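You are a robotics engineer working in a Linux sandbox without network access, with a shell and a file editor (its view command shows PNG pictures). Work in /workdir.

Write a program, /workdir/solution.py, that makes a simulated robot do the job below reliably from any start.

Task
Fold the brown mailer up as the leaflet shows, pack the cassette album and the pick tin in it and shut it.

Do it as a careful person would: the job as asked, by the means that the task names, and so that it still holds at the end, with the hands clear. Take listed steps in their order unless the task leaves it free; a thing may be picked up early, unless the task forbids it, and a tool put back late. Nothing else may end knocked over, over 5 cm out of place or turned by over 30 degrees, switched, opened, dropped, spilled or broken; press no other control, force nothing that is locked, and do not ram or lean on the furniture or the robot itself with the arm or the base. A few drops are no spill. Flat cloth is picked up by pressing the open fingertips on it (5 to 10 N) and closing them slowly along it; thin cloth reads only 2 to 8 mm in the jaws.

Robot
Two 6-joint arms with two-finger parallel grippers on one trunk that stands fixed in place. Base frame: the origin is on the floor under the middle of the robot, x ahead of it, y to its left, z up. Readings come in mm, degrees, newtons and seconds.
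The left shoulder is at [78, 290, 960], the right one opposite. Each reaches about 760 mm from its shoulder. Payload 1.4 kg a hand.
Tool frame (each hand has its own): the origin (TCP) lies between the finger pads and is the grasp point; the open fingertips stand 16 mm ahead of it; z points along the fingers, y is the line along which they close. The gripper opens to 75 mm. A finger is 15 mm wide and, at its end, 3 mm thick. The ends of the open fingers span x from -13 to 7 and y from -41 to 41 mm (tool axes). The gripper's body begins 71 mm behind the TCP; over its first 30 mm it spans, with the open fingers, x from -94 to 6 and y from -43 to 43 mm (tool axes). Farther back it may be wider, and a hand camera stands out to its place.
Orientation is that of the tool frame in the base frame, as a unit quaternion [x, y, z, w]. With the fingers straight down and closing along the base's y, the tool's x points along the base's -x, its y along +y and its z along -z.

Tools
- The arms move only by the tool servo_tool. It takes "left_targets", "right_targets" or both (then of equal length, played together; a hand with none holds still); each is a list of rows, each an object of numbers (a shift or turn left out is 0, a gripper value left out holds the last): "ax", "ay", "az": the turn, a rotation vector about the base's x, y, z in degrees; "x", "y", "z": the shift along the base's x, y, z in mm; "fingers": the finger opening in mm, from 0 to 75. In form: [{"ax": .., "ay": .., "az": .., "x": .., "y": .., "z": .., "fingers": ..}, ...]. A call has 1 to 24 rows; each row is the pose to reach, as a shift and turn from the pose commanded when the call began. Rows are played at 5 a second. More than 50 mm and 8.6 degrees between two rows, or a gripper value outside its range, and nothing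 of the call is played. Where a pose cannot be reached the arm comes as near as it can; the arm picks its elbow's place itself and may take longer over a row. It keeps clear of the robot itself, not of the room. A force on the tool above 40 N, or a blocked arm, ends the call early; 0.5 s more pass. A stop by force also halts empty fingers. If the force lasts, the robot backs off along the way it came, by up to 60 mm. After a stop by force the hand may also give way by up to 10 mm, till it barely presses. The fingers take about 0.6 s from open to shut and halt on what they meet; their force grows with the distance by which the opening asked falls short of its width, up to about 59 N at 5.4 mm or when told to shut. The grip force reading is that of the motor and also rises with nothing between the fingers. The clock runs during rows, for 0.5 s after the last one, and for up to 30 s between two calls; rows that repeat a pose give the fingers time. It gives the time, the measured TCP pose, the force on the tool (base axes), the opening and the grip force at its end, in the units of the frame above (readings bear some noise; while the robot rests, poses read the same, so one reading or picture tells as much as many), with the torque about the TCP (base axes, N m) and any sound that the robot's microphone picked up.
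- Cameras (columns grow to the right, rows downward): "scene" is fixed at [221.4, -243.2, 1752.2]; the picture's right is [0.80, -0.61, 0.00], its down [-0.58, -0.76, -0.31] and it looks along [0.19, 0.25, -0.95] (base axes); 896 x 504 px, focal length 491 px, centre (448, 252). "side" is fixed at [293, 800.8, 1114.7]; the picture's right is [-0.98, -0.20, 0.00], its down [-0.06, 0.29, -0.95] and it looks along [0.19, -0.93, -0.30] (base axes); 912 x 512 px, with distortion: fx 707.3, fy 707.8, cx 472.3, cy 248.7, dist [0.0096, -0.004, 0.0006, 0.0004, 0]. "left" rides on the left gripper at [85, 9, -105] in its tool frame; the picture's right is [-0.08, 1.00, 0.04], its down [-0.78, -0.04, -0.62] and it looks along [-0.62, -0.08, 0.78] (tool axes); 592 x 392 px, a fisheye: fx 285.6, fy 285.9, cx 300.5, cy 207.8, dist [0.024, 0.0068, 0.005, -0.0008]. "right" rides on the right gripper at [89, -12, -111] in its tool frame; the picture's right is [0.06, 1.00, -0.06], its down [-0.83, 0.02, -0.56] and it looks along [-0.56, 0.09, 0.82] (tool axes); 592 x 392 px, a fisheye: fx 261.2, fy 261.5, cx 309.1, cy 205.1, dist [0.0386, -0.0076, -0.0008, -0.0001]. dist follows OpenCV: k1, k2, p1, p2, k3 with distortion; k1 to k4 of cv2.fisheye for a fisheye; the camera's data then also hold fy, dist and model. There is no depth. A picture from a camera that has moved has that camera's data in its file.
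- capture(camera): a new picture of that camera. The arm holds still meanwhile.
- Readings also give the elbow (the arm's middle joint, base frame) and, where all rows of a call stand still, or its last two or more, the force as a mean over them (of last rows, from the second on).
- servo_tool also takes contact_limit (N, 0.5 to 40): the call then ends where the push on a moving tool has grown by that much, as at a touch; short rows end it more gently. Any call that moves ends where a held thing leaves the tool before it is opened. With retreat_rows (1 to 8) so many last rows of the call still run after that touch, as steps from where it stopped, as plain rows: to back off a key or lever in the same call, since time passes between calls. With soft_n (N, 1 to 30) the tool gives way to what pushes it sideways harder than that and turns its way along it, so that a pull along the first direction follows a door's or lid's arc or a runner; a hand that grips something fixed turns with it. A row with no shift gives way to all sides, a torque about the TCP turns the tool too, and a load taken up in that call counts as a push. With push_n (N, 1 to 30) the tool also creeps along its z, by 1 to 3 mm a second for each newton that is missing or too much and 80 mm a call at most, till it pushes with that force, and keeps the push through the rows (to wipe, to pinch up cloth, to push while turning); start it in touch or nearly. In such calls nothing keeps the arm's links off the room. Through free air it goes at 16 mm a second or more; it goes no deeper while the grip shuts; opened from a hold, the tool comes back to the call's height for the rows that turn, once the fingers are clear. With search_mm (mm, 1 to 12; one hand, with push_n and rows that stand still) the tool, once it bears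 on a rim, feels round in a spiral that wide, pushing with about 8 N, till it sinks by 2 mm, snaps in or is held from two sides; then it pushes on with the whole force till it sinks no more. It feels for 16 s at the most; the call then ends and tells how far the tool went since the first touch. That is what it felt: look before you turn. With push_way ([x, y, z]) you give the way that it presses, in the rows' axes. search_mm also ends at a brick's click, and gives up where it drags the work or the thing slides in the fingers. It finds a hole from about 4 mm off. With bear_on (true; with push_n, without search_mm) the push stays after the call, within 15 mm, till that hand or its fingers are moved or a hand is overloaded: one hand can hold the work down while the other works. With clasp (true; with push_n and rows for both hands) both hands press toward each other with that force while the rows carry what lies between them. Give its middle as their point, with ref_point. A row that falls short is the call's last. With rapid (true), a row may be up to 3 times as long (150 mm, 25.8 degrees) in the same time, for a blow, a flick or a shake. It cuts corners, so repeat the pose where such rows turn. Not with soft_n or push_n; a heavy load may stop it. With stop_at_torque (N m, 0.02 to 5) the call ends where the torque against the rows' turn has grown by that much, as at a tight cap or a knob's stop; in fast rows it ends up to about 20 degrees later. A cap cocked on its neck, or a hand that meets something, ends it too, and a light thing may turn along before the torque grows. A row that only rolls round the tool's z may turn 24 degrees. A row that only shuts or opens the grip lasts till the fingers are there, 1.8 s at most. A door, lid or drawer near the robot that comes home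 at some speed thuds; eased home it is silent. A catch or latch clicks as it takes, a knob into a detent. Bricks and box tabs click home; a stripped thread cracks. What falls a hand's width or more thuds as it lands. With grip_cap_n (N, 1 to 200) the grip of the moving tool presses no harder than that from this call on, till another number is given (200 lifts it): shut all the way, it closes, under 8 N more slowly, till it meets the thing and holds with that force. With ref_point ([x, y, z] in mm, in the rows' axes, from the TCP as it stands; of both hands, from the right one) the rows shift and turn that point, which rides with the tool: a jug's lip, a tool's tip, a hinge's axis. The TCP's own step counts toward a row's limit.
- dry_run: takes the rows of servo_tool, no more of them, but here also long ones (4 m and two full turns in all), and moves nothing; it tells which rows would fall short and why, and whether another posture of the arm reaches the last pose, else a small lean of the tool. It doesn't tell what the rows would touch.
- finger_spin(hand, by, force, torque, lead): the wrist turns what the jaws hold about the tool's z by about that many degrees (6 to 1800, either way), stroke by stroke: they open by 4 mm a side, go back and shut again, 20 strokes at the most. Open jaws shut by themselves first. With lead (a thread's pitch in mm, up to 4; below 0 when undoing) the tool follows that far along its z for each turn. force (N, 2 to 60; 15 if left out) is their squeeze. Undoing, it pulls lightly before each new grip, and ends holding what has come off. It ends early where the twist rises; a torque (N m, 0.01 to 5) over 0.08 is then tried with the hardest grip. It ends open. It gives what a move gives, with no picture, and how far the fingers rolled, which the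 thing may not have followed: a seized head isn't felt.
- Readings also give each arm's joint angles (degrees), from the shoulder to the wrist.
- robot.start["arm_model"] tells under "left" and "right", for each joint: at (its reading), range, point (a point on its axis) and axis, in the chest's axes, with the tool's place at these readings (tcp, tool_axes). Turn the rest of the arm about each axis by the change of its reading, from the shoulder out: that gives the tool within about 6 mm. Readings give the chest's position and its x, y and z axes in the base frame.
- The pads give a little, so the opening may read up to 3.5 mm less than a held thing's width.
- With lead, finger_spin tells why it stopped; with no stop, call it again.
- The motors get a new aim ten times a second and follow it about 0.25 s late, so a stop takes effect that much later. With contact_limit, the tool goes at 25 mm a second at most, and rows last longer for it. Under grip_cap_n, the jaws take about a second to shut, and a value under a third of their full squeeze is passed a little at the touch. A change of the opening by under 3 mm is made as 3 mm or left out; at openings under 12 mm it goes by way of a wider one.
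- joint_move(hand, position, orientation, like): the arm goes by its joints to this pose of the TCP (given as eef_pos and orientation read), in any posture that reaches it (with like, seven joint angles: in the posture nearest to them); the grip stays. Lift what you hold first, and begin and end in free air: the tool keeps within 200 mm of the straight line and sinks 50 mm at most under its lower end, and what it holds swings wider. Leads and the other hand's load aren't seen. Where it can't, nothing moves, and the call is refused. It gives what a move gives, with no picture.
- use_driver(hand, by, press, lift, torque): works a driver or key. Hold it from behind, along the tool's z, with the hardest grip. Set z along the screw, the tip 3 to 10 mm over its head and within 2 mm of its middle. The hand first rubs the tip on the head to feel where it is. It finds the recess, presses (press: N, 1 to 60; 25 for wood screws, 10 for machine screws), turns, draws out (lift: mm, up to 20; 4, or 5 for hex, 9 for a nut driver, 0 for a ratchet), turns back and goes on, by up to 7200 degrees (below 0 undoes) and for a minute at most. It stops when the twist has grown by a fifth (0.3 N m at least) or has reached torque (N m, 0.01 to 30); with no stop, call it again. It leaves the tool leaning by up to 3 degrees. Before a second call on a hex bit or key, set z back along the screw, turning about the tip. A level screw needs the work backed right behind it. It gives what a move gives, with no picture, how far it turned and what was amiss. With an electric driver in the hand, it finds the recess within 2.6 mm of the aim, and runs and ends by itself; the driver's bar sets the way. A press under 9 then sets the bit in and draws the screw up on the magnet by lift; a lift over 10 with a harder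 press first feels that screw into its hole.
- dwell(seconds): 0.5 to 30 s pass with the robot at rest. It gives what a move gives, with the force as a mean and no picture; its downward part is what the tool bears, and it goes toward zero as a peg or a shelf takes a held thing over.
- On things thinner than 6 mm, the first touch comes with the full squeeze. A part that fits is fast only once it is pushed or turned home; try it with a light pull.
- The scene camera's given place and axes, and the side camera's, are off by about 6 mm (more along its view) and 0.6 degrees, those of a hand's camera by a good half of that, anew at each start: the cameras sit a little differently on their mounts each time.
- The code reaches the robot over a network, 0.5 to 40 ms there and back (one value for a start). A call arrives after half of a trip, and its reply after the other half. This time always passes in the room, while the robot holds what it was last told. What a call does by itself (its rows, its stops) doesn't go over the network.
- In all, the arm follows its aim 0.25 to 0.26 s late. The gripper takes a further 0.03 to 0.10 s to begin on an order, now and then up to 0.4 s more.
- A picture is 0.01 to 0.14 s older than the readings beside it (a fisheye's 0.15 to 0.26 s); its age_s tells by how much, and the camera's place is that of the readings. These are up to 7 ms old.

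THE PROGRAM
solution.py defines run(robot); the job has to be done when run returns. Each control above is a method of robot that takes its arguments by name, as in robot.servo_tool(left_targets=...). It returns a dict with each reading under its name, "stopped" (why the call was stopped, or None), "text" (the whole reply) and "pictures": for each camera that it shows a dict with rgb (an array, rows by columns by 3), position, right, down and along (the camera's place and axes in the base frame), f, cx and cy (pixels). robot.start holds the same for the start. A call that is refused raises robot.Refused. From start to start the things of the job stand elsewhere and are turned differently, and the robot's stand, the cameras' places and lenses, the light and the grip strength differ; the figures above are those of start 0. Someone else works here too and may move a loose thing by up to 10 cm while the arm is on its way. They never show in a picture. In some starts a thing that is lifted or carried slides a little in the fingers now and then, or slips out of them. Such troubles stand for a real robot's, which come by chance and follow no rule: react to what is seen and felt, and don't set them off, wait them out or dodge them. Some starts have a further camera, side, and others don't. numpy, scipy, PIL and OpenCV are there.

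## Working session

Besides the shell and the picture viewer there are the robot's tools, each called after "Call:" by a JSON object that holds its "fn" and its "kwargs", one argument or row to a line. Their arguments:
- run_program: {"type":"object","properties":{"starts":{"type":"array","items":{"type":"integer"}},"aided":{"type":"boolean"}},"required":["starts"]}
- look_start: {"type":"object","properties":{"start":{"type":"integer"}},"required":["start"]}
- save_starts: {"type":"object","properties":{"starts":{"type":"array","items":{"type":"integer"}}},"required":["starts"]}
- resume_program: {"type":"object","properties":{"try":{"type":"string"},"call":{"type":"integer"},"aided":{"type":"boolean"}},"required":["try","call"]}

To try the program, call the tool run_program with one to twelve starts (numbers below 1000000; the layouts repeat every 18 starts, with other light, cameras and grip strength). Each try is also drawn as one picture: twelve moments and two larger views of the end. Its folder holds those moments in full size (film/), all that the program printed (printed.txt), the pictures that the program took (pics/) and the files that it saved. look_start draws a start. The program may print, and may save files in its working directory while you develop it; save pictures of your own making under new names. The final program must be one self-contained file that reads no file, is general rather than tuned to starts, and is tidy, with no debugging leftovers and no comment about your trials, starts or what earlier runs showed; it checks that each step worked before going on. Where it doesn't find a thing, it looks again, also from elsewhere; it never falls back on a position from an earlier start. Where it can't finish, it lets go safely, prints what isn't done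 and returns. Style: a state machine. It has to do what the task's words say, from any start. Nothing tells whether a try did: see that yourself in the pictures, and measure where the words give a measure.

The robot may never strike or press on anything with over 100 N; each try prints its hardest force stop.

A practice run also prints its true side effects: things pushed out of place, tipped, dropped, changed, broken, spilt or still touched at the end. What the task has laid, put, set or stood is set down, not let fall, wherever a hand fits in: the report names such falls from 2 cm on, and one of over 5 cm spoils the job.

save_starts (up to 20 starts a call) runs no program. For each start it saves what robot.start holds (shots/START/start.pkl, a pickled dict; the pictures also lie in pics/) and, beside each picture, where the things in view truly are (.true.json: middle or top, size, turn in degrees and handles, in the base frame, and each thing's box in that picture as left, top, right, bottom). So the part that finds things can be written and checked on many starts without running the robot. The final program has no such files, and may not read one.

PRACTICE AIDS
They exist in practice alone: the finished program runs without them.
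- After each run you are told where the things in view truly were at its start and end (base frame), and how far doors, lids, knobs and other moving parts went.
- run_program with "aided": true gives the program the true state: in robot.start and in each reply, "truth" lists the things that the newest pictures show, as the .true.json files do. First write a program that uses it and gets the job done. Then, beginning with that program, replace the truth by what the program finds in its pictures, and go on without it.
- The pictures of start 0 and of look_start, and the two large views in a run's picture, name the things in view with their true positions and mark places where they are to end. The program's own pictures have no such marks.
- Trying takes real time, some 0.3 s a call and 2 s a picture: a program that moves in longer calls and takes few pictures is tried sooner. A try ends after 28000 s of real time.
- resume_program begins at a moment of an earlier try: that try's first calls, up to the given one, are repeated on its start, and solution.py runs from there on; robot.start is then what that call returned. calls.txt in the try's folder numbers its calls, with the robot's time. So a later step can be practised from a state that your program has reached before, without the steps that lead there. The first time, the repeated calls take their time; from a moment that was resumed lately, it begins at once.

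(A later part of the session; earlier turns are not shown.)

```bash
cd /workdir && cat src/e_job.py
```

```text
# ---------------------------------------------------------------- the job

PIN_FORCE = 16


class Job:
    def __init__(self, robot):
        self.robot, self.belief = robot, Belief()
        self.arms = Arms(robot, self.belief)
        self.work_place = None                  # where the mailer is folded
        self.held = dict.fromkeys(HANDS)        # what each hand holds
        self.locked, self.packed = set(), set()

    # ------------------------------------------------------------ looking

    def take(self, camera):
        picture = self.robot.capture(camera=camera)["pictures"][camera]
        return View(camera, picture, self.arms.joints(camera) if camera in HANDS else None)

    def look(self, *cameras, fingertips=False):
        """Brings the belief up to date from these cameras. Gives how many points of the mailer agree."""
        count = 0
        for camera in cameras:
            view = self.take(camera)
            if fingertips:
                self.belief.learn_fingertips(view, self.arms.gap(camera))
            if camera in HANDS:
                self.belief.set(view.name, np.zeros(6), PLAY)
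            count += len(self.belief.refine([view], (6, 3, 2), self.belief.search([view], (8, 4, 2)))[0])
            self.belief.drop(view.name)
        return count

    def check(self, cameras, folds):
        """Looks at the mailer after a step that should have left these folds at these angles, give or take."""
        self.belief.doubt("place", [3, 3, 1.5])
        for name, (angle, spread) in folds.items():
            self.belief.set(name, angle, spread)
        self.look(*cameras)

    # ------------------------------------------------------------ small moves

    def here(self, hand):
        return Way(*self.arms.tip(hand), self.arms.opening[hand])

    def on(self, name, point, angles, axes=np.eye(3)):
        """A point of the flat blank and axes that ride on its panel, with the creases folded by these angles."""
        panels, point = cut_blank(self.belief["size"]), np.array(point, float)
        for angle in angles[::-1]:
            panel = panels[name]
            fold = turn(panel.axis * angle)
            point, axes, name = panel.pivot + fold @ (point - panel.pivot), fold @ axes, panel.parent
        return point, axes

    def against(self, name, edge, angles, axes, opening, depth=15, force=0):
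        """One finger's inner face against a panel's outer side, reaching `depth` past this point of its edge."""
        point, panel_axes = self.on(name, (*edge, 0), angles)
        normal, inward = -panel_axes[:, 2], -panel_axes @ USUAL_BLANK[name].out
        finger = np.sign(axes[:, 1] @ (normal - UP))
        if axes[:, 2] @ normal > 0:
            along = np.cross(normal, inward)
            inward = unit(axes[:, 2] - along * (axes[:, 2] @ along))
        point = point + depth * inward + 1.5 * normal
        return Way([*point[:2], max(point[2], 6)], axes, opening, finger, -force * normal)

    def leaning(self, hand, path, least=0):
        """The path, as a function of the tool's lean ahead, at the least lean that keeps it within reach."""
        leans = np.arange(least, least + 41, 4)
        margins = [min(self.arms.margin(hand, path(lean)), 5) for lean in leans]
        return path(leans[np.argmax(margins)])

    def obstacles(self):
        return np.vstack([mailer_lines(self.belief.values)[0]] + [block_lines(self.belief.values, name)[0] for name in THINGS if name in self.belief.values])

    def travel(self, hand, way, height, load=0):
        """Up, across at this height at least, and down to the waypoint, by the route that keeps best clear."""
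        start, obstacles, routes = self.here(hand), self.obstacles(), []
        for level in (height, height + 50, height + 100):
            first, last = (end.shifted(z=max(level - end.tip[2], 0)) for end in (start, way))
            routes.append([start, first, last, way])
            for corner in ((-50, 60), (-50, 130), (-40, 200), (0, 250), (90, 240)):
                routes += [[start, first, Way((*corner, level), end.axes, end.opening), last, way] for end in (start, way)]
        best, least = None, np.inf
        for route in sorted(routes, key=route_length):
            crowding = self.arms.crowding(hand, route, obstacles, load) if route_length(route) + 100 < least else np.inf
            if crowding < least:
                best, least = route, crowding
        self.arms.move({hand: best[1:]}, hold=3)
        self.arms.settle(hand)

    def parked(self, hand):
        point = np.array([280, SIDE[hand] * 420, 930])
        return Way(*self.arms.from_room(hand, point, pointing()), WIDE)

    def step_aside(self, hand):
        way = Way((0, 200, 110), pointing(10, 30, 30), 60)
        if np.linalg.norm(self.here(hand).tip - way.tip) > 25:
            self.travel(hand, way, 90)

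    def pinch(self, hand, part):
        """Shuts the fingers on a panel."""
        self.held[hand] = part
        if not 0.8 < self.arms.grip(hand, 0) < 8:
            raise Failed(f"the {hand} hand missed the {part}")

    def release(self, hand):
        """Lets go of what the hand holds of the mailer, and takes the hand out of the way."""
        if self.held[hand]:
            self.let_go(hand, 32, 70 if self.held[hand] == "ear" else 55)
        self.step_aside(hand)

    def pin(self, hand, way, height=40, force=(0, 0, -PIN_FORCE)):
        """Presses the card onto the table with both fingertips."""
        self.travel(hand, way.shifted(z=12), height)
        self.arms.move({hand: [way, way.pressing(*force)]}, 6, hold=3)
        if self.arms.force(hand)[2] < PIN_FORCE / 3:
            raise Failed(f"the {hand} hand doesn't bear on the card")

    def unpin(self, hand, height=30):
        way = self.here(hand)
        self.arms.move({hand: [way, way.shifted(z=6), way.shifted(z=height)]}, 20)

    def hook(self, hand, hinge, out, length, axes, push=7, opening=40, top=60):
        """Walks a fingertip outward over a flat panel till it steps down onto the table, presses on the panel's edge
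        and eases it up so far that it stays clear of the table."""
        hinge, out = np.array([*hinge, 0.0]), np.array([*out, 0.0])
        finger, axes = np.sign(axes[:, 1] @ out), turn(7 * np.cross(UP, out)) @ axes

        def at(radius, rise, push=0, down=0):
            return Way(hinge + radius * (out * cos(rise) + UP * sin(rise)), axes, opening, finger, -push * out - down * UP)

        self.travel(hand, at(length - 10, 0).shifted(z=16), 60)
        self.check([hand], {})
        heights = []
        for radius in length + np.arange(-11, 10, 2.5):
            self.arms.move({hand: [at(radius - 1, 0).shifted(z=8), at(radius, 0).shifted(z=8), at(radius, 0, 0, 3)]}, 4, hold=1)
            heights.append(self.arms.tip(hand)[0][2])
            if max(heights) - heights[-1] > 1.4:
                break
        hinge += (self.arms.tip(hand)[0] - at(length + 1.5, 0).tip) * np.abs(out + UP) - 0.5 * UP
        self.arms.move({hand: [at(length, 0, 0, 4), at(length, 0, 4, 6), at(length, 0, push, 6), at(length, 0, push, 3), at(length, 0, push)]}, 3, hold=2)
        self.arms.move({hand: [at(length, rise, push + (4.5 - push) * rise / top) for rise in np.linspace(10, top, 6)]}, 3, hold=5)
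        self.arms.move({hand: [at(length, top).shifted(*(30 * out))]}, 8, hold=5)

    # ------------------------------------------------------------ states

    def survey(self):
        self.arms.move({hand: [self.parked(hand)] for hand in HANDS}, hold=4)
        views = [self.take(camera) for camera in ("scene", *HANDS)]
        if self.belief.find_mailer(views[0]) < 150:
            raise Failed("the mailer is not to be seen")
        self.calibrate()
        self.check([], {})
        x, y, _ = self.belief["place"]
        self.work_place = np.array([max(303 + 1.7 * self.belief["size"][1], x - 25), np.clip(y / 4, -30, -5), 0])

    def calibrate(self):
        stations = (((-20, 100, 160), 5, 10, 30), ((10, 90, 90), 0, 30, 90), ((140, 75, 70), 30, 0, 0),
                    ((110, 110, 125), 10, 45, 20), ((20, 165, 115), 5, -5, 70))
        for number, (point, ahead, inward, roll) in enumerate(stations):
            paths = {hand: self.leaning(hand, lambda lean: [Way(point, pointing(lean, inward, roll), WIDE)], ahead)
                     for hand in HANDS}
            self.arms.move(paths, hold=5)
            self.look(*HANDS, fingertips=number in (0, 2))

    def hook_wing(self):
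        a, b, h = self.belief["size"]
        u = b + 1.83 * h + 9
        hook = self.leaning("right", lambda lean: [Way((u, a - 30, 50), pointing(lean))], 5)[0]
        pins = [Way((u - 15, v, CARD), rot("z", -swing) @ pointing(lean), WIDE)
                for swing, v in ((0, 40), (25, 45), (50, 55)) for lean in range(5, 42, 6)]
        self.pin("left", max(pins, key=lambda pin: min(self.arms.margin("left", [pin]), 5)
                             + min(self.arms.apart({"left": pin, "right": hook}), 35) / 10), force=(0, -3, -18))
        self.hook("right", (u, a - 11), (0, 1), 0.83 * h, hook.axes, 11)
        self.unpin("left", 60)
        self.check(["right"], {"right wing": (25, 10)})

    def take_wing(self):
        """Pinches the lid's wing. Gives the grip as a function of the back wall's angle."""
        a, b, h = self.belief["size"]
        back = self.belief["back"]

        def grip(wall, lean, depth=22, opening=0):
            point = (b + 1.83 * h + 5, a - 11 + 0.83 * h - depth, CARD / 2)
            return Way(*self.on("left wing", point, (wall, 0, 40), rot("x", -90) @ pointing(lean)), opening)

        def approach(lean):
            return [grip(back, lean, 22, 36).shifted(v=28), grip(back, lean, 22, 36)]

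        lean = max(range(-8, 33, 4), key=lambda lean: min(self.arms.margin("right", approach(lean) + [grip(30, lean)]), 5))
        self.travel("right", approach(lean)[0], 50)
        self.arms.move({"right": approach(lean)[1:]}, 10, hold=2)
        self.pinch("right", "wing")
        return lambda wall, *rest: grip(wall, lean, *rest)

    def lift_lid(self):
        """Raises lid and back wall by the wing, and draws the mailer by it to where both hands reach all of it."""
        flat = self.belief["back"] < 15
        if flat:
            self.pin("left", Way((-12, 55, CARD), pointing(0, 20, 90), 65))
        grip, rest = self.take_wing(), max(self.belief["back"], 30)
        if flat:
            rise = [grip(wall) for wall in range(10, 86, 5)]
            rise = [way for k, way in enumerate(rise) if self.arms.margin("right", rise[:k + 1]) > 2 or k < 5]
            self.arms.move({"right": rise}, 15, hold=12)
            self.arms.move({"right": rise[:3:-1]}, 15)
            self.unpin("left", 60)
            self.belief.set("back", rest, 5)
        self.step_aside("left")
        self.drag("right", grip(rest))
        self.let_go("right", 46, 42)
        self.check(HANDS, {"right wing": (30, 8), "back": (rest - 3, 8), "lid": (0, 3)})

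    def drag(self, hand, way):
        """Draws the mailer to the work place. It trails the hand, so what is missing is looked at and made up."""
        extra = np.zeros(3)
        for _ in range(3):
            self.belief.set("place", self.work_place + extra, 0)
            self.arms.move({hand: [way]}, 8, hold=4)
            self.belief.set("place", self.work_place, [10, 10, 4])
            self.check(HANDS, {})
            if self.in_place(0.4):
                return
            extra = np.clip(extra + self.work_place - self.belief["place"], [-25, -25, -10], [25, 25, 10])

    def in_place(self, slack=1):
        return (np.abs(self.belief["place"] - self.work_place) < slack * np.array([15, 25, 7])).all()

    def behind(self, wall, clear=5):
        """A fingertip behind the back wall's top corner, when the wall stands at this angle."""
        a, b, h = self.belief["size"]
        axes = rot("z", np.interp(wall, (30, 90, 120), (10, -6, 0))) @ pointing(0, np.interp(wall, (90, 150), (60, 40)))
        if wall >= 90:
            return Way(self.on("back", (b + h + 4, a - 29, -clear), [wall])[0], axes)
        return Way(self.on("back", (b + h + 14, a - 11, -clear), [wall])[0] + 21 * axes[:, 2], axes)

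    def fold_back(self):
        b, behind = self.belief["size"][1], self.behind
        self.pin("left", self.leaning("left", lambda give: [Way((12 - b, -15, CARD), pointing(50 - give / 8, 0, 90))])[0])
        under = behind(self.belief["back"] - 6)
        under.tip[2] = max(under.tip[2], 8)
        self.travel("right", under.shifted(v=70), 30)
        self.arms.move({"right": [under]}, 12)
        self.arms.move({"right": [behind(wall) for wall in range(40, 141, 10)] + [behind(150).pressing(-2, 0, -5)]}, 15, hold=20)
        self.arms.move({"right": [behind(wall) for wall in range(140, 79, -10)] + [behind(78).shifted(v=80, z=40)]}, 15)
        self.unpin("left")
        self.check(["right", "scene"], {"back": (82, 10), "lid": (0, 6), "right wing": (30, 8), "right back ear": (0, 5)})

    def hold_front(self, hand):
        """Takes the front wall, stands it upright and presses it onto the table."""
        if self.held[hand] == "front wall":
            return
        self.release(OTHER[hand])
        a, wall = self.belief["size"][0], self.belief["front"]

        def grip(wall, depth=28, opening=0):
            return self.front_grip(wall, a - 52, 38, 0, None, depth, opening)

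        self.travel(hand, grip(wall, -12, 36), 85)
        self.arms.move({hand: [grip(wall, opening=36)]}, 12, hold=2)
        self.pinch(hand, "front wall")
        if not self.in_place(0.7):
            self.drag(hand, grip(89))
        self.arms.move({hand: [grip(89), grip(89).pressing(z=-12)]}, 5, hold=3)
        self.check(HANDS, {"front": (88, 2)})

    def front_grip(self, wall, v, inward, tilt=0, lean=None, depth=24, opening=0):
        """The left fingers about the front wall, which stands at this angle to the table."""
        a, b, h = self.belief["size"]
        reach = h - 1 - depth
        point = (b - 2 * b * cos(tilt) - reach * cos(wall), v, CARD / 2 + 2 * b * sin(tilt) + reach * sin(wall))
        return Way(point, pointing(lean or 90 - wall, inward, 90), opening)

    def raise_front(self):
        """The right hand tips the mailer back by its lid; the left takes the front wall and bends it against the table."""
        a, b, h = self.belief["size"]
        back, lid = self.belief["back"], self.belief["lid"]

        def on_lid(tilt):
            return Way(self.on("lid", (3 * b + h - 18, 40, CARD + 4), (back - tilt, lid))[0], pointing(25, 20, 90))

        def grip(wall, *rest):
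            return self.front_grip(wall, 30, 15, *rest)

        self.travel("left", grip(20, 20, 30, -12, 60), 60)
        self.travel("right", on_lid(-12).shifted(v=a + 30), 150)
        self.arms.move({"right": [on_lid(-12), on_lid(-4)]})
        self.arms.move({"right": [on_lid(tilt) for tilt in (0, 10, 20, 33)]}, 8)
        self.arms.move({"left": [grip(20, 20, 45, 24, 60)]}, 12, hold=2)
< truncated lines 291-350 >
...      self.check([hand], {hand + " back ear": (80, 15), "back": (wall, 5)})

    def hold_ear(self, hand, ear=72):
        """Takes the back ear and pulls the back wall upright by it, till the ear bears on the table."""
        a, b, h = self.belief["size"]
        back, now = self.belief["back"], self.belief[hand + " back ear"]

        def grip(wall, ear, height=0.4 * h, opening=0):
            axes = rot("y", 90) @ rot("z", -90) @ pointing(42)
            return Way(*self.on("left back ear", (b + height, a + 0.6 * b, CARD / 2), (wall, ear), axes), opening)

        self.travel(hand, grip(back, now, h + 8, 36), 85)
        self.arms.move({hand: [grip(back, now, opening=36)]}, 12, hold=2)
        self.pinch(hand, "ear")
        self.arms.move({hand: [grip(90, ear), grip(92, ear).pressing(z=-6)]}, 5, hold=2)
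        eased = grip(87, ear).shifted(*(self.here(hand).tip - grip(92, ear).tip))
        self.arms.move({hand: [eased]}, 3, hold=2)

    def hook_side(self, hand):
        self.hold_front(OTHER[hand])
        a, b, h = self.belief["size"]
        self.hook(hand, (0, a + h + 3), (0, 1), h - 0.5, pointing(10))
        self.check([hand], {hand + " outer": (6, 4), hand + " rim": (35, 10), hand + " inner": (12, 8)})

    def side_angles(self, hand):
        return [self.belief[f"{hand} {name}"] for name in ("outer", "rim", "inner")]

    def raise_side(self, hand):
        """Takes the side flap by its end and stands the outer wall up."""
        self.hold_front(OTHER[hand])
        a, b, h = self.belief["size"]

        def grip(outer, inner, force=0, opening=0, depth=22):
            point = self.on("left inner", (-6, a + 2 * h + 2.5 - depth, CARD / 2), (outer, inner * 0.8, inner * 0.2))[0]
            return Way(point, rot("x", outer + inner - 90) @ pointing(20), opening, 0, rot("x", outer) @ UP * force)

        def under(angles, *rest):
            return self.against("left inner", (-6, a + 2 * h + 2.5), angles, grip(0, 47).axes, *rest)

        first = under(self.side_angles(hand), 36, 20)
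        self.travel(hand, first.shifted(v=22), 60)
        self.arms.move({hand: [first, under((5, 34, 8), 30, 22, 1.5), grip(5, 42)]}, 5)
        self.pinch(hand, "side flap")
        self.arms.move({hand: [grip(6, inner).pressing(v=-inner / 18) for inner in (60, 80, 100, 115)]}, 8, hold=5)
        self.arms.move({hand: [grip(20, 70, 2), grip(50, 52, 2), grip(70, 40, 2), grip(88, 26, 2)]}, 8, hold=5)
        self.arms.move({hand: [grip(70, 35, 1), grip(50, 48), grip(48, 48, 0, 36), grip(48, 48, 0, 36, -20)]}, 12, hold=5)
        self.held[hand] = None
        self.check([hand], {hand + " outer": (47, 8), hand + " rim": (42, 8), hand + " inner": (0, 4)})

    def astride_side(self, bend, opening=None):
        """One fingertip against the upright outer wall, the other on the inner wall, which is bent from it by this angle."""
        a, b, h = self.belief["size"]
        depth, ahead, inward = (np.interp(bend, (60, 92, 115, 132, 155), keys) for keys in
                                ((24, 24, 24, 22, 3), (24, 44, 44, 40, 33), (54, 36, 16, 0, -10)))
        rim, axes = min(0.65 * bend, 78), pointing(ahead, inward)
        point = self.on("left inner", (-6, a + 2 * h + 2.5 - depth, -2), (89, rim, bend - rim))[0]
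        span = max((a + 3 - point[1]) / axes[1, 1], ([point[0], a + 3, h] - point) @ axes[:, 1])
        return Way(point, axes, opening or span, -1)

    def roll_side(self, hand):
        """Pushes the side flap over the ears till its inner wall is level."""
        upright = self.astride_side(60)
        self.travel(hand, upright.shifted(v=78, z=-14), 100)
        self.arms.move({hand: [upright.shifted(v=32, z=-14), upright.shifted(v=15, z=-4), upright,
                               self.astride_side(76), self.astride_side(90).shifted(v=4).pressing(z=-2)]}, 8, hold=2)

    def tuck_side(self, hand):
        """Folds the inner wall down and draws its tabs into their slots."""
        shut = self.astride_side(180)

        def clamp(height):
            return Way([*shut.tip[:2], height], shut.axes, 8)

        self.arms.sounds = ""
        self.arms.move({hand: [self.astride_side(bend) for bend in (104, 115)]}, 4, hold=2)
        self.arms.move({hand: [self.astride_side(bend) for bend in (124, 132)]}, 4, hold=2)
        self.arms.move({hand: [self.astride_side(bend) for bend in (142, 155)]}, 6, hold=2)
        self.arms.grip(hand, self.arms.opening[hand], 25)
        self.arms.move({hand: [clamp(16)]}, 2, hold=5)
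        if self.arms.gap(hand) > 16.5:
            self.arms.move({hand: [clamp(self.here(hand).tip[2] + 3)]}, 2, hold=5)
        for squeeze in (8, 13):
            if self.arms.sounds.count("click") < 2 and 10 < self.arms.grip(hand, 8, squeeze) < 22:
                self.arms.move({hand: [clamp(self.here(hand).tip[2] - 13)]}, 1.5, hold=3)
        self.arms.grip(hand, self.arms.gap(hand) + 16)
        self.arms.move({hand: [self.here(hand).shifted(-35, -12, 70)]}, 20, hold=5)

    def lock_side(self, hand):
        """Rolls the side flap over the ears into its slots. Till one side is locked, the back wall has to be held upright."""
        helper = OTHER[hand]
        self.hold_front(helper)
        self.roll_side(hand)
        if not self.locked:
            self.let_go(helper)
            self.hold_ear(helper)
        self.tuck_side(hand)
        if not self.locked:
            self.release(helper)
        self.check([hand], {hand + " outer": (88, 4), hand + " rim": (82, 6), hand + " inner": (96, 6), "back": (86, 5)})
        outer, rim, inner = self.side_angles(hand)
        if outer > 80 and rim + inner > 165:
            self.locked.add(hand)

    def let_go(self, hand, opening=32, back=55):
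        """Opens the fingers and draws them back along their length."""
        self.arms.move({hand: [self.here(hand)]})
        self.arms.grip(hand, opening)
        self.held[hand] = None
        self.arms.move({hand: [self.here(hand).back(back)]}, 20, hold=5)

    def grasp(self, hand, name):
        """The grip on the cassette, across its thickness, or on the tin, that is best within reach."""
        (x, y, yaw), size = self.belief[name], self.belief[name + " size"]
        if name == "cassette":
            choices = [(rot("z", yaw + swing) @ pointing(lean, 0, 90), size[2] - 26, size[1], lean / 4)
                       for swing in (90, 270) for lean in (0, 4, 8, 12)]
        else:
            choices = [(rot("z", yaw + swing) @ pointing(35), 4, size[1 - swing // 90 % 2], swing % 180 / 9)
                       for swing in (0, 90, 180, 270)]
        ways = [Way(*self.arms.from_room(hand, np.array([x, y, self.belief["table"] + height]), axes), min(width + 35, WIDE))
                for axes, height, width, _ in choices]
        best = np.argmax([min(self.arms.margin(hand, [way, way.back(50)]), 20) - choice[3] for way, choice in zip(ways, choices)])
        return ways[best], choices[best][2]

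    def fetch(self, name, lift):
        """Picks a thing up with the hand on its side. Gives that hand."""
        hand = "left" if self.belief[name][1] > self.work_place[1] else "right"
        way, width = self.grasp(hand, name)
        self.travel(hand, way.back(50), 110)
        self.check([hand], {})
        way, width = self.grasp(hand, name)
        self.arms.move({hand: [way.back(40), way]}, 12, hold=2)
        self.held[hand] = name
        if abs(self.arms.grip(hand, 0, 20) - width) > 8:
            self.let_go(hand, way.opening)
            raise Failed(f"the {hand} hand missed the {name}")
        self.arms.move({hand: [self.here(hand).shifted(z=lift)]}, 20, hold=2)
        return hand

    def in_the_way(self, name):
        """Whether a thing stands where the hands will pass when they fold the mailer."""
        u, v, z = (block_lines(self.belief.values, name)[0] - [*self.work_place[:2], self.belief["table"]]).T
        return ((np.abs(v) < 268) & (u < 235) | (np.abs(v) < 340) & (u < 85) & (z > 30)).any()

    def set_aside(self, name):
        """Moves a thing out of the hands' way, just above the table."""
        hand = self.fetch(name, 10)
        u = np.clip(self.belief[name][0], self.belief["place"][0] + 40, self.work_place[0] + 100)
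        if name == "cassette":
            point, axes = [u, self.work_place[1] + SIDE[hand] * 362, self.belief["cassette size"][2] - 26], pointing()
        else:
            point, axes = [u, self.work_place[1] + SIDE[hand] * 320, 4], pointing(35)
        way = Way(*self.arms.from_room(hand, point + self.belief["table"] * UP, axes), 0)
        self.arms.move({hand: [way.shifted(z=10)]}, 15, hold=2)
        self.arms.move({hand: [way, way.pressing(z=-2)]}, 4, hold=2)
        self.let_go(hand, min(self.arms.gap(hand) + 30, WIDE), 60)
        self.check([hand], {})

    def pack(self, name):
        for hand in HANDS:
            self.release(hand)
        hand = self.fetch(name, 70)
        (self.lay_cassette if name == "cassette" else self.lay_tin)(hand)
        self.held[hand] = None
        self.check([hand], {})

    def lay_cassette(self, hand):
        """Stands the cassette aslant in the tray, then lets it down along the front finger."""
        b, (_, thickness, height) = self.belief["size"][1], self.belief["cassette size"]
        foot = np.array([b - 20, 0, CARD])

        def at(slope, lean, past, opening):
            axes = pointing(lean, 0, 90)
            return Way(foot + height * np.array([-cos(slope), 0, sin(slope)]) + past * axes[:, 2], axes, opening, -1)

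        held = at(48, 42, 26, thickness)
        held.opening = 0
        self.travel(hand, held.shifted(-4, 0, 15), 125, 120)
        self.arms.move({hand: [held]}, 5, hold=2)
        self.arms.move({hand: [at(48, 42, 26, thickness + 6), at(44, 38, 18, 36), at(33, 25, 8, 36), at(28, 25, -10, 36)]}, 4, hold=2)
        self.arms.move({hand: [self.here(hand).back(70)]}, 20, hold=5)

    def lay_tin(self, hand):
        """Sets the tin down on the cassette."""
        b, (_, thickness, height) = self.belief["size"][1], self.belief["cassette size"]
        way = Way((b - 20 - height / 2, 0, CARD + thickness + 4), pointing(35), 0)
        self.travel(hand, way.shifted(z=15), 90, 60)
        self.arms.move({hand: [way, way.pressing(z=-2)]}, 5, hold=2)
        self.let_go(hand, min(self.arms.gap(hand) + 14, WIDE), 80)

    def fold_wing(self, hand):
        """One fingertip sweeps the wing round; the other comes to bear on the lid from behind."""
        self.hold_front(OTHER[hand])
        a, b, h = self.belief["size"]

        def at(wing, room=0, force=0, lid=3, clear=2):
            point, panel = self.on("left wing", (b + 1.85 * h, a + 0.83 * h - np.interp(wing, (55, 95), (23, 28)), -clear), (90, lid, wing))
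            axes, back = pointing(6, 58, 90), self.on("lid", (b + 1.85 * h, 0, 0), (90, lid))[0]
            return Way(point, axes, np.clip((back - point) @ axes[:, 1] + room, 13, WIDE), -1, force * panel[:, 2])

        first = at(0, lid=min(self.belief["lid"], 0), clear=18)
        if self.belief[hand + " wing"] < 45:
            self.travel(hand, first.shifted(v=30, z=15), 120)
            self.arms.move({hand: [first, at(15, lid=6), at(35, lid=10), at(55, 10, 1, 7), at(75, 30, 2), at(95, 30, 3)]}, 10, hold=2)
        else:
            self.travel(hand, at(75, 30).back(60), 120)
            self.arms.move({hand: [at(75, 30, 2), at(95, 30, 3)]}, 10, hold=2)
        self.arms.move({hand: [at(115, 20, 3), at(135, 0, 2), at(150), at(162)]}, 6, hold=5)
        self.arms.move({hand: [at(135, 15), at(105, 34), at(75, 34), at(75, 34).back(55)]}, 12, hold=5)
        self.check([hand], {hand + " wing": (88, 10), "lid": (0, 8)})

    def bend_tuck(self, hand):
        """Takes the tuck flap from above and breaks its crease."""
        self.hold_front(OTHER[hand])
        a, b, h = self.belief["size"]

        def grip(lid, tuck, opening=0):
            point = self.on("tuck", (3 * b + 1.83 * h - 32, a - 48, CARD / 2), (90, lid, tuck))[0]
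            return Way(point, pointing(max(lid + tuck, 10), 36, 90), opening)

        first = grip(self.belief["lid"], self.belief["tuck"], 50)
        self.travel(hand, first.back(40), 200)
        self.arms.move({hand: [first, grip(7, 3, 24)]}, 10, hold=2)
        self.pinch(hand, "tuck flap")
        last = self.leaning(hand, lambda give: [grip(-15 - give / 4, 99)])
        self.arms.move({hand: [grip(4, 30), grip(-3, 55), grip(-9, 75), *last]}, 8, hold=5)
        self.arms.move({hand: [grip(-8, 75), grip(0, 55), grip(0, 52, 40), grip(0, 52, 40).back(50)]}, 12, hold=5)
        self.held[hand] = None
        self.check([hand], {"tuck": (50, 10), "lid": (0, 8)})

    def on_lid(self, lid, lean, opening, force=4):
        """The rear fingertip on the lid, near the tuck flap."""
        a, b, h = self.belief["size"]
        return Way(self.on("lid", (3 * b + h - 41, 0, 0), (91, lid))[0], pointing(lean, 36, 90), opening, 1, (0, 0, -force))

    def shut_lid(self, hand):
        """Squeezes the tuck flap toward the lid between two fingertips, and lowers both till the flap is in the tray."""
        self.release(OTHER[hand])
        self.check([hand], {})
        a, b, h = self.belief["size"]
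        crease, start, tuck = 3 * b + h - 6, self.belief["lid"], min(self.belief["tuck"], 75)

        def astride(lid, tuck, reach=35, force=0, room=0):
            front = self.on("tuck", (crease + reach, 0, 0), (91, lid, tuck))[0]
            back = self.on("lid", (crease - 35, 0, 0), (91, lid))[0]
            axes = pointing(max(lid + tuck / 2 - 90, 38 - tuck / 2, -8), 36, 90)
            return Way(front, axes, min((back - front) @ axes[:, 1] + room, WIDE), -1, force * unit([b, 0, h] - front))

        first, lid = astride(start, tuck, 42, 0, 28), min(start + 8, 42)
        self.travel(hand, first.shifted(10, 0, 14), 150)
        self.arms.move({hand: [first, astride(lid, tuck + 15, 41, 1, 28), astride(lid + 2, 100, 38, 4, 20),
                               astride(lid + 4, 120, 36, 4, 4), astride(lid + 6, 135, 35, 3)]}, 5, hold=2)
        if np.linalg.norm(self.here(hand).tip - astride(lid + 6, 135).tip) > 22:
            raise Failed("the fingers didn't get astride the tuck flap")
        self.arms.move({hand: [astride(angle, 135).pressing(z=-3) for angle in np.linspace(lid + 6, 73, 7)]}, 6, hold=2)
        self.arms.move({hand: [self.on_lid(75, 24, 36), self.on_lid(76, 4, 50), self.on_lid(80, 0, 66)]}, 4, hold=2)
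        self.press_home(hand)

    def press_lid(self, hand):
        self.travel(hand, self.on_lid(self.belief["lid"] - 12, 0, 66, 0), 130)
        self.press_home(hand)

    def press_home(self, hand):
        self.arms.move({hand: [self.on_lid(84, 2, 66), self.on_lid(91, 5, 66), self.on_lid(91, 5, 66, 18)]}, 4, hold=20)
        self.arms.move({hand: [self.on_lid(91, 5, 66, 0), self.on_lid(91, 5, 66).shifted(z=8)]}, 2)
        self.unpin(hand, 60)
        self.step_aside(hand)
        self.check(HANDS, {"lid": (90, 10), "tuck": (90, 5)})
```

```bash
cd /workdir && sed -n 288,352p src/e_job.py; cat dev/harness.py dev/build.sh dev/replay.py dev/ds.py dev/sum.py
```

```text
        self.arms.move({"right": [on_lid(-12), on_lid(-4)]})
        self.arms.move({"right": [on_lid(tilt) for tilt in (0, 10, 20, 33)]}, 8)
        self.arms.move({"left": [grip(20, 20, 45, 24, 60)]}, 12, hold=2)
        self.arms.move({"left": [grip(20, 20, 50, 24, 20)]}, 5, hold=2)
        self.arms.move({"right": [on_lid(15), on_lid(0), on_lid(-12), on_lid(-12).shifted(v=a + 30)],
                        "left": [grip(32, 17, 50)]}, 10)
        self.arms.move({"left": [grip(50, 10), grip(60), grip(80), grip(110)]}, 12, hold=10)
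        self.arms.move({"left": [grip(80), grip(62)]}, 12, hold=2)
        self.arms.move({"left": [grip(62, 0, None, 24, 34), grip(62, 0, None, -15, 34)]}, 15, hold=5)
        self.check(["left"], {"front": (56, 10), "back": (back - 15, 8)})

    def fold_front(self):
        a, b, h = self.belief["size"]
        hold = Way((b - 22, 25, CARD), pointing(9, 36, 90))

        def before(wall, force=0):
            axes = pointing(*(np.interp(wall, (50, 110), keys) for keys in ((36, 48), (22, 36))), 90)
            return self.against("front", (1 - b - h, 37), [wall], axes, np.interp(wall, (110, 145), (34, 20)), 12, force)

        def sweep(walls, forces, hold_rows=0):
            ways = [before(wall, force) for wall, force in zip(walls, forces)]
            self.arms.move({"left": ways, "right": [hold.pressing(-0.8 * way.force[0], 0, -PIN_FORCE) for way in ways]}, 8, hold_rows)

        self.pin("right", hold, 85)
        self.travel("left", before(self.belief["front"] - 12), 60)
        sweep((60, 75, 90), (1, 2, 3), 2)
        sweep((100, 115, 130), (4, 5, 5), 2)
        sweep((145, 155), (5, 5), 20)
        sweep((145, 130, 115, 100, 85), (3, 2, 1, 0, 0))
        self.arms.move({"left": [before(75).shifted(-25, 0, 50)]}, 15, hold=5)
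        self.unpin("right", 80)
        self.check(["left"], {"front": (90, 10)})

    def fold_front_ear(self, hand):
        self.hold_front(OTHER[hand])
        a, b, h = self.belief["size"]
        wall = self.belief["front"]

        def at(ear):
            axes = rot("z", np.interp(ear, (20, 90), (60, 15))) @ pointing(0, np.interp(ear, (20, 90), (30, 38)))
            return Way(self.on("left front ear", (-b - 27, a + 0.92 * b - 17, -3), (wall, ear))[0], axes, 60, 1)

        self.travel(hand, at(self.belief[hand + " front ear"] - 15), 85)
        self.arms.move({hand: [at(ear) for ear in range(0, 91, 15)]}, 15, hold=2)
        self.arms.move({hand: [at(ear) for ear in (105, 120, 135, 145, 156)]}, 15, hold=15)
        self.arms.move({hand: [at(ear) for ear in range(120, 44, -15)] + [at(45).shifted(z=55)]}, 15, hold=6)
        self.check([hand], {hand + " front ear": (80, 15), "front": (wall, 5)})

    def fold_back_ear(self, hand):
        self.hold_front(OTHER[hand])
        a, b, h = self.belief["size"]
        wall = self.belief["back"]

        def at(ear):
            swing, lean = (np.interp(ear, (10, 50, 90, 130), keys) for keys in ((0, 5, 30, 60), (35, 50, 50, 42)))
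            return Way(self.on("left back ear", (b + 24, a + 0.92 * b - 17, -6), (wall, ear))[0], rot("z", swing) @ pointing(0, lean))

        self.travel(hand, at(-15).shifted(13, 45, 25), 85)
        self.arms.move({hand: [at(-15).shifted(13, 0, 3)]}, 20)
        self.arms.move({hand: [at(ear) for ear in range(0, 91, 15)]}, 15, hold=2)
        self.arms.move({hand: [at(ear) for ear in (105, 120, 135, 145, 156)]}, 15, hold=15)
        self.arms.move({hand: [at(ear) for ear in range(120, 44, -15)] + [at(45).shifted(-30, 50, 55)]}, 15, hold=6)
        self.check([hand], {hand + " back ear": (80, 15), "back": (wall, 5)})

    def hold_ear(self, hand, ear=72):


# ---- dev harness
import pickle, json, base64, zlib, copy
np.set_printoptions(precision=1,suppress=True,linewidth=200)
_LOG=open('log.txt','w')
def log(*a): print(*a,file=_LOG,flush=True)
_AB={'front wall':'F','back wall':'B','lid':'L','tuck flap':'T'}
def _ab(n):
    n=n.replace('brown mailer ',''); return _AB.get(n) or ''.join(w[0] for w in n.split())
def _v(a): return '('+' '.join(f'{x:.1f}' for x in a)+')'
def _i(a): return "("+" ".join(str(round(x)) for x in a)+")"
class Spy:
    def __init__(s,robot,n): s.r=robot; s.n=n; s.start=robot.start; s.Refused=robot.Refused; s.seen={}; s.T={}; s.note(robot.start); s.pics=[]
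    def note(s,r):
        for t in r.get('truth',[]): s.T[_ab(t['name'])]=t
    def news(s):
        o=[]
        for k,t in s.T.items():
            x=(f"{t['now']:.0f}" if abs(t['now'])>0.5 else "0") if 'now' in t else (f"{[int(c) for c in t['centre']]}{t['yaw']:.0f}/{t['tilt']}".replace(' ','') if 'tilt' in t else '0')
            if s.seen.get(k,'0')!=x: o.append(f'{k}={x}')
            s.seen[k]=x
        return ' '.join(o)
    def __getattr__(s,name):
        def f(**k):
            s.n+=1; r=getattr(s.r,name)(**k); s.note(r)
            ex={a:b for a,b in r.items() if not a.startswith(('left','right','chest')) and a not in('text','t','truth','pictures','stops so far') and b}
            if ex: log('   !!',s.n,str(ex.get('stopped') or ex)[:90])
            if 'short' in r.get('text','') or 'near' in r.get('text',''): log('   ??',s.n,[l for l in r['text'].split('\n') if 'short' in l or 'near' in l][:1])
            return r
        return f
QUIET=[]
_move=Arms.move
def _m(s,paths,*a,**k):
    import sys
    try: _move(s,paths,*a,**k)
    finally:
        o=f"{s.robot.n} {sys._getframe(1).f_code.co_name} "
        for h in paths:
            p=s.tip(h)[0]; m=s.margin(h,paths[h]); o+=f"{h[0]}{_i(p)} g{s.readings[h+'_finger_gap']:.0f} e{_i(p-paths[h][-1].tip)} F{_i(s.force(h))} "+(f'M{m:.0f} ' if m<3 else '')
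        if not QUIET: log(o,s.robot.news())
        checkpoint()
Arms.move=_m
_take=Job.take
def _t(s,camera):
    v=_take(s,camera); r=s.robot
    pickle.dump(dict(camera=camera,picture=v.lens,joints=v.joints,values=s.belief.values,cov=s.belief.cov,truth=r.T,arms={h:(s.arms.joints(h),s.arms.readings[h+'_finger_gap']) for h in HANDS}),open(f'view{r.n:03d}.pkl','wb')); return v
Job.take=_t
_look=Job.look; _OLD={}
def _l(s,*a,**k):
    import sys
    r=_look(s,*a,**k); B=s.belief
    log(s.robot.n,'LOOK',a,_v(B['place']),' '.join(f"{_ab(n)}={B[n]:.0f}"+(f"~{B.spread(n)[0]:.0f}" if B.spread(n)[0]>2 else '') for n in FOLDS if abs(B[n]-_OLD.get(n,0))>2 or B.spread(n)[0]>3),r if np.isscalar(r) else '','|',s.robot.news()); _OLD.update({n:B[n] for n in FOLDS}); checkpoint(); return r
Job.look=_l
_TR={'front':'F','back':'B','lid':'L','tuck':'T',**{f'{h} {n}':h[0]+k for h in HANDS for n,k in(('front ear','fe'),('back ear','be'),('wing','lw'),('outer','ow'),('rim','wt'),('inner','iw'))}}
def _aided(s,cameras,folds=None,*a,**k):
    B=s.belief; views=[s.take(c) for c in (('left','right','scene') if cameras else ())]; views=[v for v in views if v.camera in cameras]; T=s.robot.T; m=T['bm']; p=np.array([*m['centre'][:2],m['yaw']+90])
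    if not hasattr(s,'gauge'): s.gauge=(B['place']-p)*[1,1,0]
    if (np.abs(B['place']-p-s.gauge)>[1.5,1.5,0.8]).any(): B.set('place',p+s.gauge,[1,1,0.4])
    else: B.doubt('place',[.5,.5,.2])
    for n in FOLDS: B.set(n,T[_TR[n]]['now'],0.5)
    for n,k in(('cassette','ca'),('tin','pt')):
        t=T[k]; B.set(n,np.array([*t['centre'][:2],t['yaw']])+s.gauge,0); B.set(n+' size',t['size'],0)
        (s.packed.add if np.hypot(*(np.array(t['centre'][:2])-p[:2]))<45 else s.packed.discard)(n)
    for v in views:
        if v.camera in HANDS: B.set(v.name,np.zeros(6),PLAY)
    c=[len(x) for x in B.refine(views,(4,2,2))] if views else 0
    for v in views: B.drop(v.name)
    log(s.robot.n,'AID',_v(B['place']-p-s.gauge),c,s.robot.news()); checkpoint()
_check=Job.check; Job.check=_aided
_ns=Job.next_state; STOP=[]
import time
def _n(s):
    r=_ns(s); log(s.robot.n,'STATE',r[0].name,*r[1],f"t={s.arms.readings['t']:.0f}"); checkpoint()
    if r[0].name in STOP: raise SystemExit
    return r
Job.next_state=_n
def print(*a,_p=print,**k): _p(*a,**k) if k else log('FAIL',*a)
def checkpoint():
    j=_JOB; st=({k:v for k,v in j.__dict__.items() if k not in('robot','arms','belief')},{k:v for k,v in j.arms.__dict__.items() if k not in('robot','belief','readings')},(j.belief.values,j.belief.cov),j.robot.T)
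    pickle.dump(st,open(f'cp{j.robot.n:03d}.pkl','wb'))
def snap(*cams):
    for c in cams: _JOB.take(c)
    log(_JOB.robot.n,'snap',cams,_JOB.robot.news()); checkpoint()
def need(k,lo,hi=999):
    x=_JOB.robot.T[k]['now']
    if not lo<=x<=hi: raise Failed(f'{k}={x}')
def run(robot):
    global _JOB
    j=_JOB=Job(Spy(robot,RESUME[0] if RESUME else 0))
    if RESUME:
        a,b,c,T=pickle.loads(zlib.decompress(base64.b64decode(RESUME[1]))); j.__dict__.update(a); j.arms.__dict__.update(b); j.belief.values,j.belief.cov=c; j.robot.T={**T,**j.robot.T}
    try: experiment(j)
    except SystemExit: pass
    except Exception:
        import traceback; log(' | '.join(l.strip()[:150] for l in traceback.format_exc().split('\n')[-9:] if not l.startswith('    '))); snap('side' if 'side' in robot.start['pictures'] else 'scene')
    j.robot.seen={}; log('END',j.robot.news())
#!/bin/bash
# usage: build.sh 'python statements on j' [run call]   |   build.sh final
cd /workdir
cat src/[a-z]_*.py > solution.py
[ "$1" = final ] && exit
python3 - "$@" >> solution.py <<'P'
import sys,glob,base64,zlib
print(open('dev/harness.py').read())
print('def experiment(j):\n    '+sys.argv[1].replace('\n','\n    '))
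if len(sys.argv)>2:
    d=glob.glob(f'runs/{sys.argv[2]}*')[0]; n=int(sys.argv[3])
    print('RESUME=',(n,base64.b64encode(zlib.compress(open(f'{d}/cp{n:03d}.pkl','rb').read()))))
else: print('RESUME=None')
P
python3 -m py_compile solution.py
import os; os.environ['OPENBLAS_NUM_THREADS']='1'
from dev.ds import *
cv2.setNumThreads(1)
K={'front':'F','back':'B','lid':'L','tuck':'T',**{f'{h} {n}':h[0]+k for h in HANDS for n,k in(('front ear','fe'),('back ear','be'),('wing','lw'),('outer','ow'),('rim','wt'),('inner','iw'))}}
def hints(st,last,B):
    s,_,h=st.partition(' ')
    if not last: return {}
    return {'HOOK_WING':{"right wing":(25,10)},'LIFT_LID':{"right wing":(30,8),"back":(27,8),"lid":(0,3)},
    'FOLD_BACK':{"back":(82,10),"lid":(0,6),"right wing":(30,8),"right back ear":(0,5)},'RAISE_FRONT':{"front":(56,10),"back":(B['back']-15,8)},'FOLD_FRONT':{"front":(85,8)},
    'FOLD_BACK_EAR':{h+" back ear":(85,10)},'FOLD_FRONT_EAR':{h+" front ear":(85,10)},'HOOK_SIDE':{h+" outer":(1,2),h+" rim":(17,6),h+" inner":(1,3)},
    'RAISE_SIDE':{h+" outer":(47,6),h+" rim":(42 if '090' in run else 18,8),h+" inner":(0,4)},
    'LOCK_SIDE':{h+" outer":(89.5,2),h+" rim":(80,3),h+" inner":(99,3),"back":(87,3),"right wing":(20,12),"left back ear":(84,6)},
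    'FOLD_WING':{h+" wing":(86,8),"lid":(0,6)},'BEND_TUCK':{"tuck":(50,10),"lid":(0,8)},'SHUT_LID':{"lid":(90,4),"tuck":(89,3)},'PRESS_LID':{"lid":(90,4),"tuck":(89,3)}}.get(s,{})
def step(B,run,n,st,last,gauge,verbose=False):
    ds=[ld(run,k) for k in(n-2,n-1,n)]; T=ds[2]['truth']; m=T['bm']; p=np.array([*m['centre'][:2],m['yaw']+90])+gauge
    held=pickle.load(open(f'{run}/cp{n:03d}.pkl','rb'))[0]['held']
    views=[d['view'] for d in ds if held.get(d['camera'])!='front wall']
    H=hints(st,last,B)
    if 'wing' in held.values(): B.set('place',p+B.random.normal(size=3)*[6,6,2],[10,10,4]); H={'back':(30,5),'right wing':(38,5),'lid':(0,3)}
    elif 'front wall' in held.values() and not last: H={'front':(88,2)}; B.doubt('place',[4,4,2])
    B.doubt('place',[4,4,2])
    for f in FOLDS:
        if f in H: B.set(f,*H[f])
        else: B.doubt(f,2 if abs(B[f])>5 else 0.5)
    t=time.time(); ag=B.track(views,[c for c in COURSES if any(f in H for f in c)]); t=time.time()-t
    e=B['place']-p; bad=[f"{K[f]}={B[f]:.0f}({T[K[f]]['now']:.0f})" for f in FOLDS if abs(B[f]-T[K[f]]['now'])>6]
    flag=bad or (np.abs(e)>[3,3,1.5]).any()
    if verbose: sheet([draw(v,B,a,380) for v,a in zip(views,ag)],2)
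    return f"{'*' if flag else ' '} {n} {st}{'' if last else ' (mid)'} e{e} {[len(a) for a in ag]} {' '.join(bad)} {t:.0f}s"
def begin(r):
    global run; run=r
    d=ld(run,checks(run)[0][0]-2); B=jobat(d).belief; m=ld(run,2)['truth']['bm']
    return B,(B['place']-[*m['centre'][:2],0])*[1,1,0]
if __name__=='__main__':
    os.makedirs('/workdir/rp',exist_ok=True)
    if sys.argv[1]=='one':
        r=[x for x in RUNS if x.endswith(sys.argv[2])][-1]; B,g=begin(r); n=int(sys.argv[3]); B.values,B.cov=pickle.load(open(f'/workdir/rp/{os.path.basename(r)}_{n}.pkl','rb'))
        print(step(B,r,*[c for c in checks(r) if c[0]==n][0],g,True))
    else:
      for r in [x for a in sys.argv[1:] for x in RUNS if x.endswith(a)]:
        B,g=begin(r); name=os.path.basename(r)
        with open(f'/workdir/rp/{name}.txt','w') as f:
            for c in checks(r):
                pickle.dump((B.values,B.cov),open(f'/workdir/rp/{name}_{c[0]}.pkl','wb')); print(step(B,r,*c,g),file=f,flush=True)
from dev.trk import *
RUNS=sorted(glob.glob('/workdir/runs/08[56]_*')+glob.glob('/workdir/runs/090_*'))
def ld(run,n):
    d=pickle.load(open(f'{run}/view{n:03d}.pkl','rb')); d['view']=View(d['camera'],d['picture'],d['joints']); return d
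def checks(run):
    """(call, state, is last check of state)"""
    o=[]; st=''
    for l in open(run+'/log.txt'):
        w=l.split()
        if 'STATE' in l:
            st=' '.join(w[2:-1])
            if o: o[-1][2]=True
        elif len(w)>1 and w[1]=='AID' and st!='SURVEY': o.append([int(w[0]),st,False])
    return o
def R(s): return [r for r in RUNS if r.endswith(s)][-1]
RUNS=[r for r in RUNS if checks(r)]
import sys,glob,re
# sum.py N : one line per run for the last N runs (or given run prefixes)
ds=sorted(glob.glob('/workdir/runs/*'))
ds=ds[-int(sys.argv[1]):] if len(sys.argv[1])<3 else [glob.glob(f'/workdir/runs/{a}*')[0] for a in sys.argv[1:]]
for d in ds:
    o=[]; L=open(d+'/log.txt').read().split('\n'); seen=[]; last=''
    for l in L:
        w=l.split()
        if 'STATE' in l:
            k=' '.join(w[2:-1]); last=f'{w[0]}:{k} {w[-1]}'
            if k in seen: o.append(f'again {w[0]}:{k}')
            seen.append(k)
        elif l.startswith(('FAIL','Traceback','VIS')) or 'Error' in l or 'Failed' in l: o.append(l.replace('FAIL While trying to ','!')[:130])
        elif '??' in l: o.append('short'+w[1])
        elif '!!' in l and 'click' not in l: o.append(' '.join(w[1:])[:50])
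    print(d.split('/')[-1],'; '.join(o),'=>',last,'' if 'DONE' in last else L[-2][:200])
```

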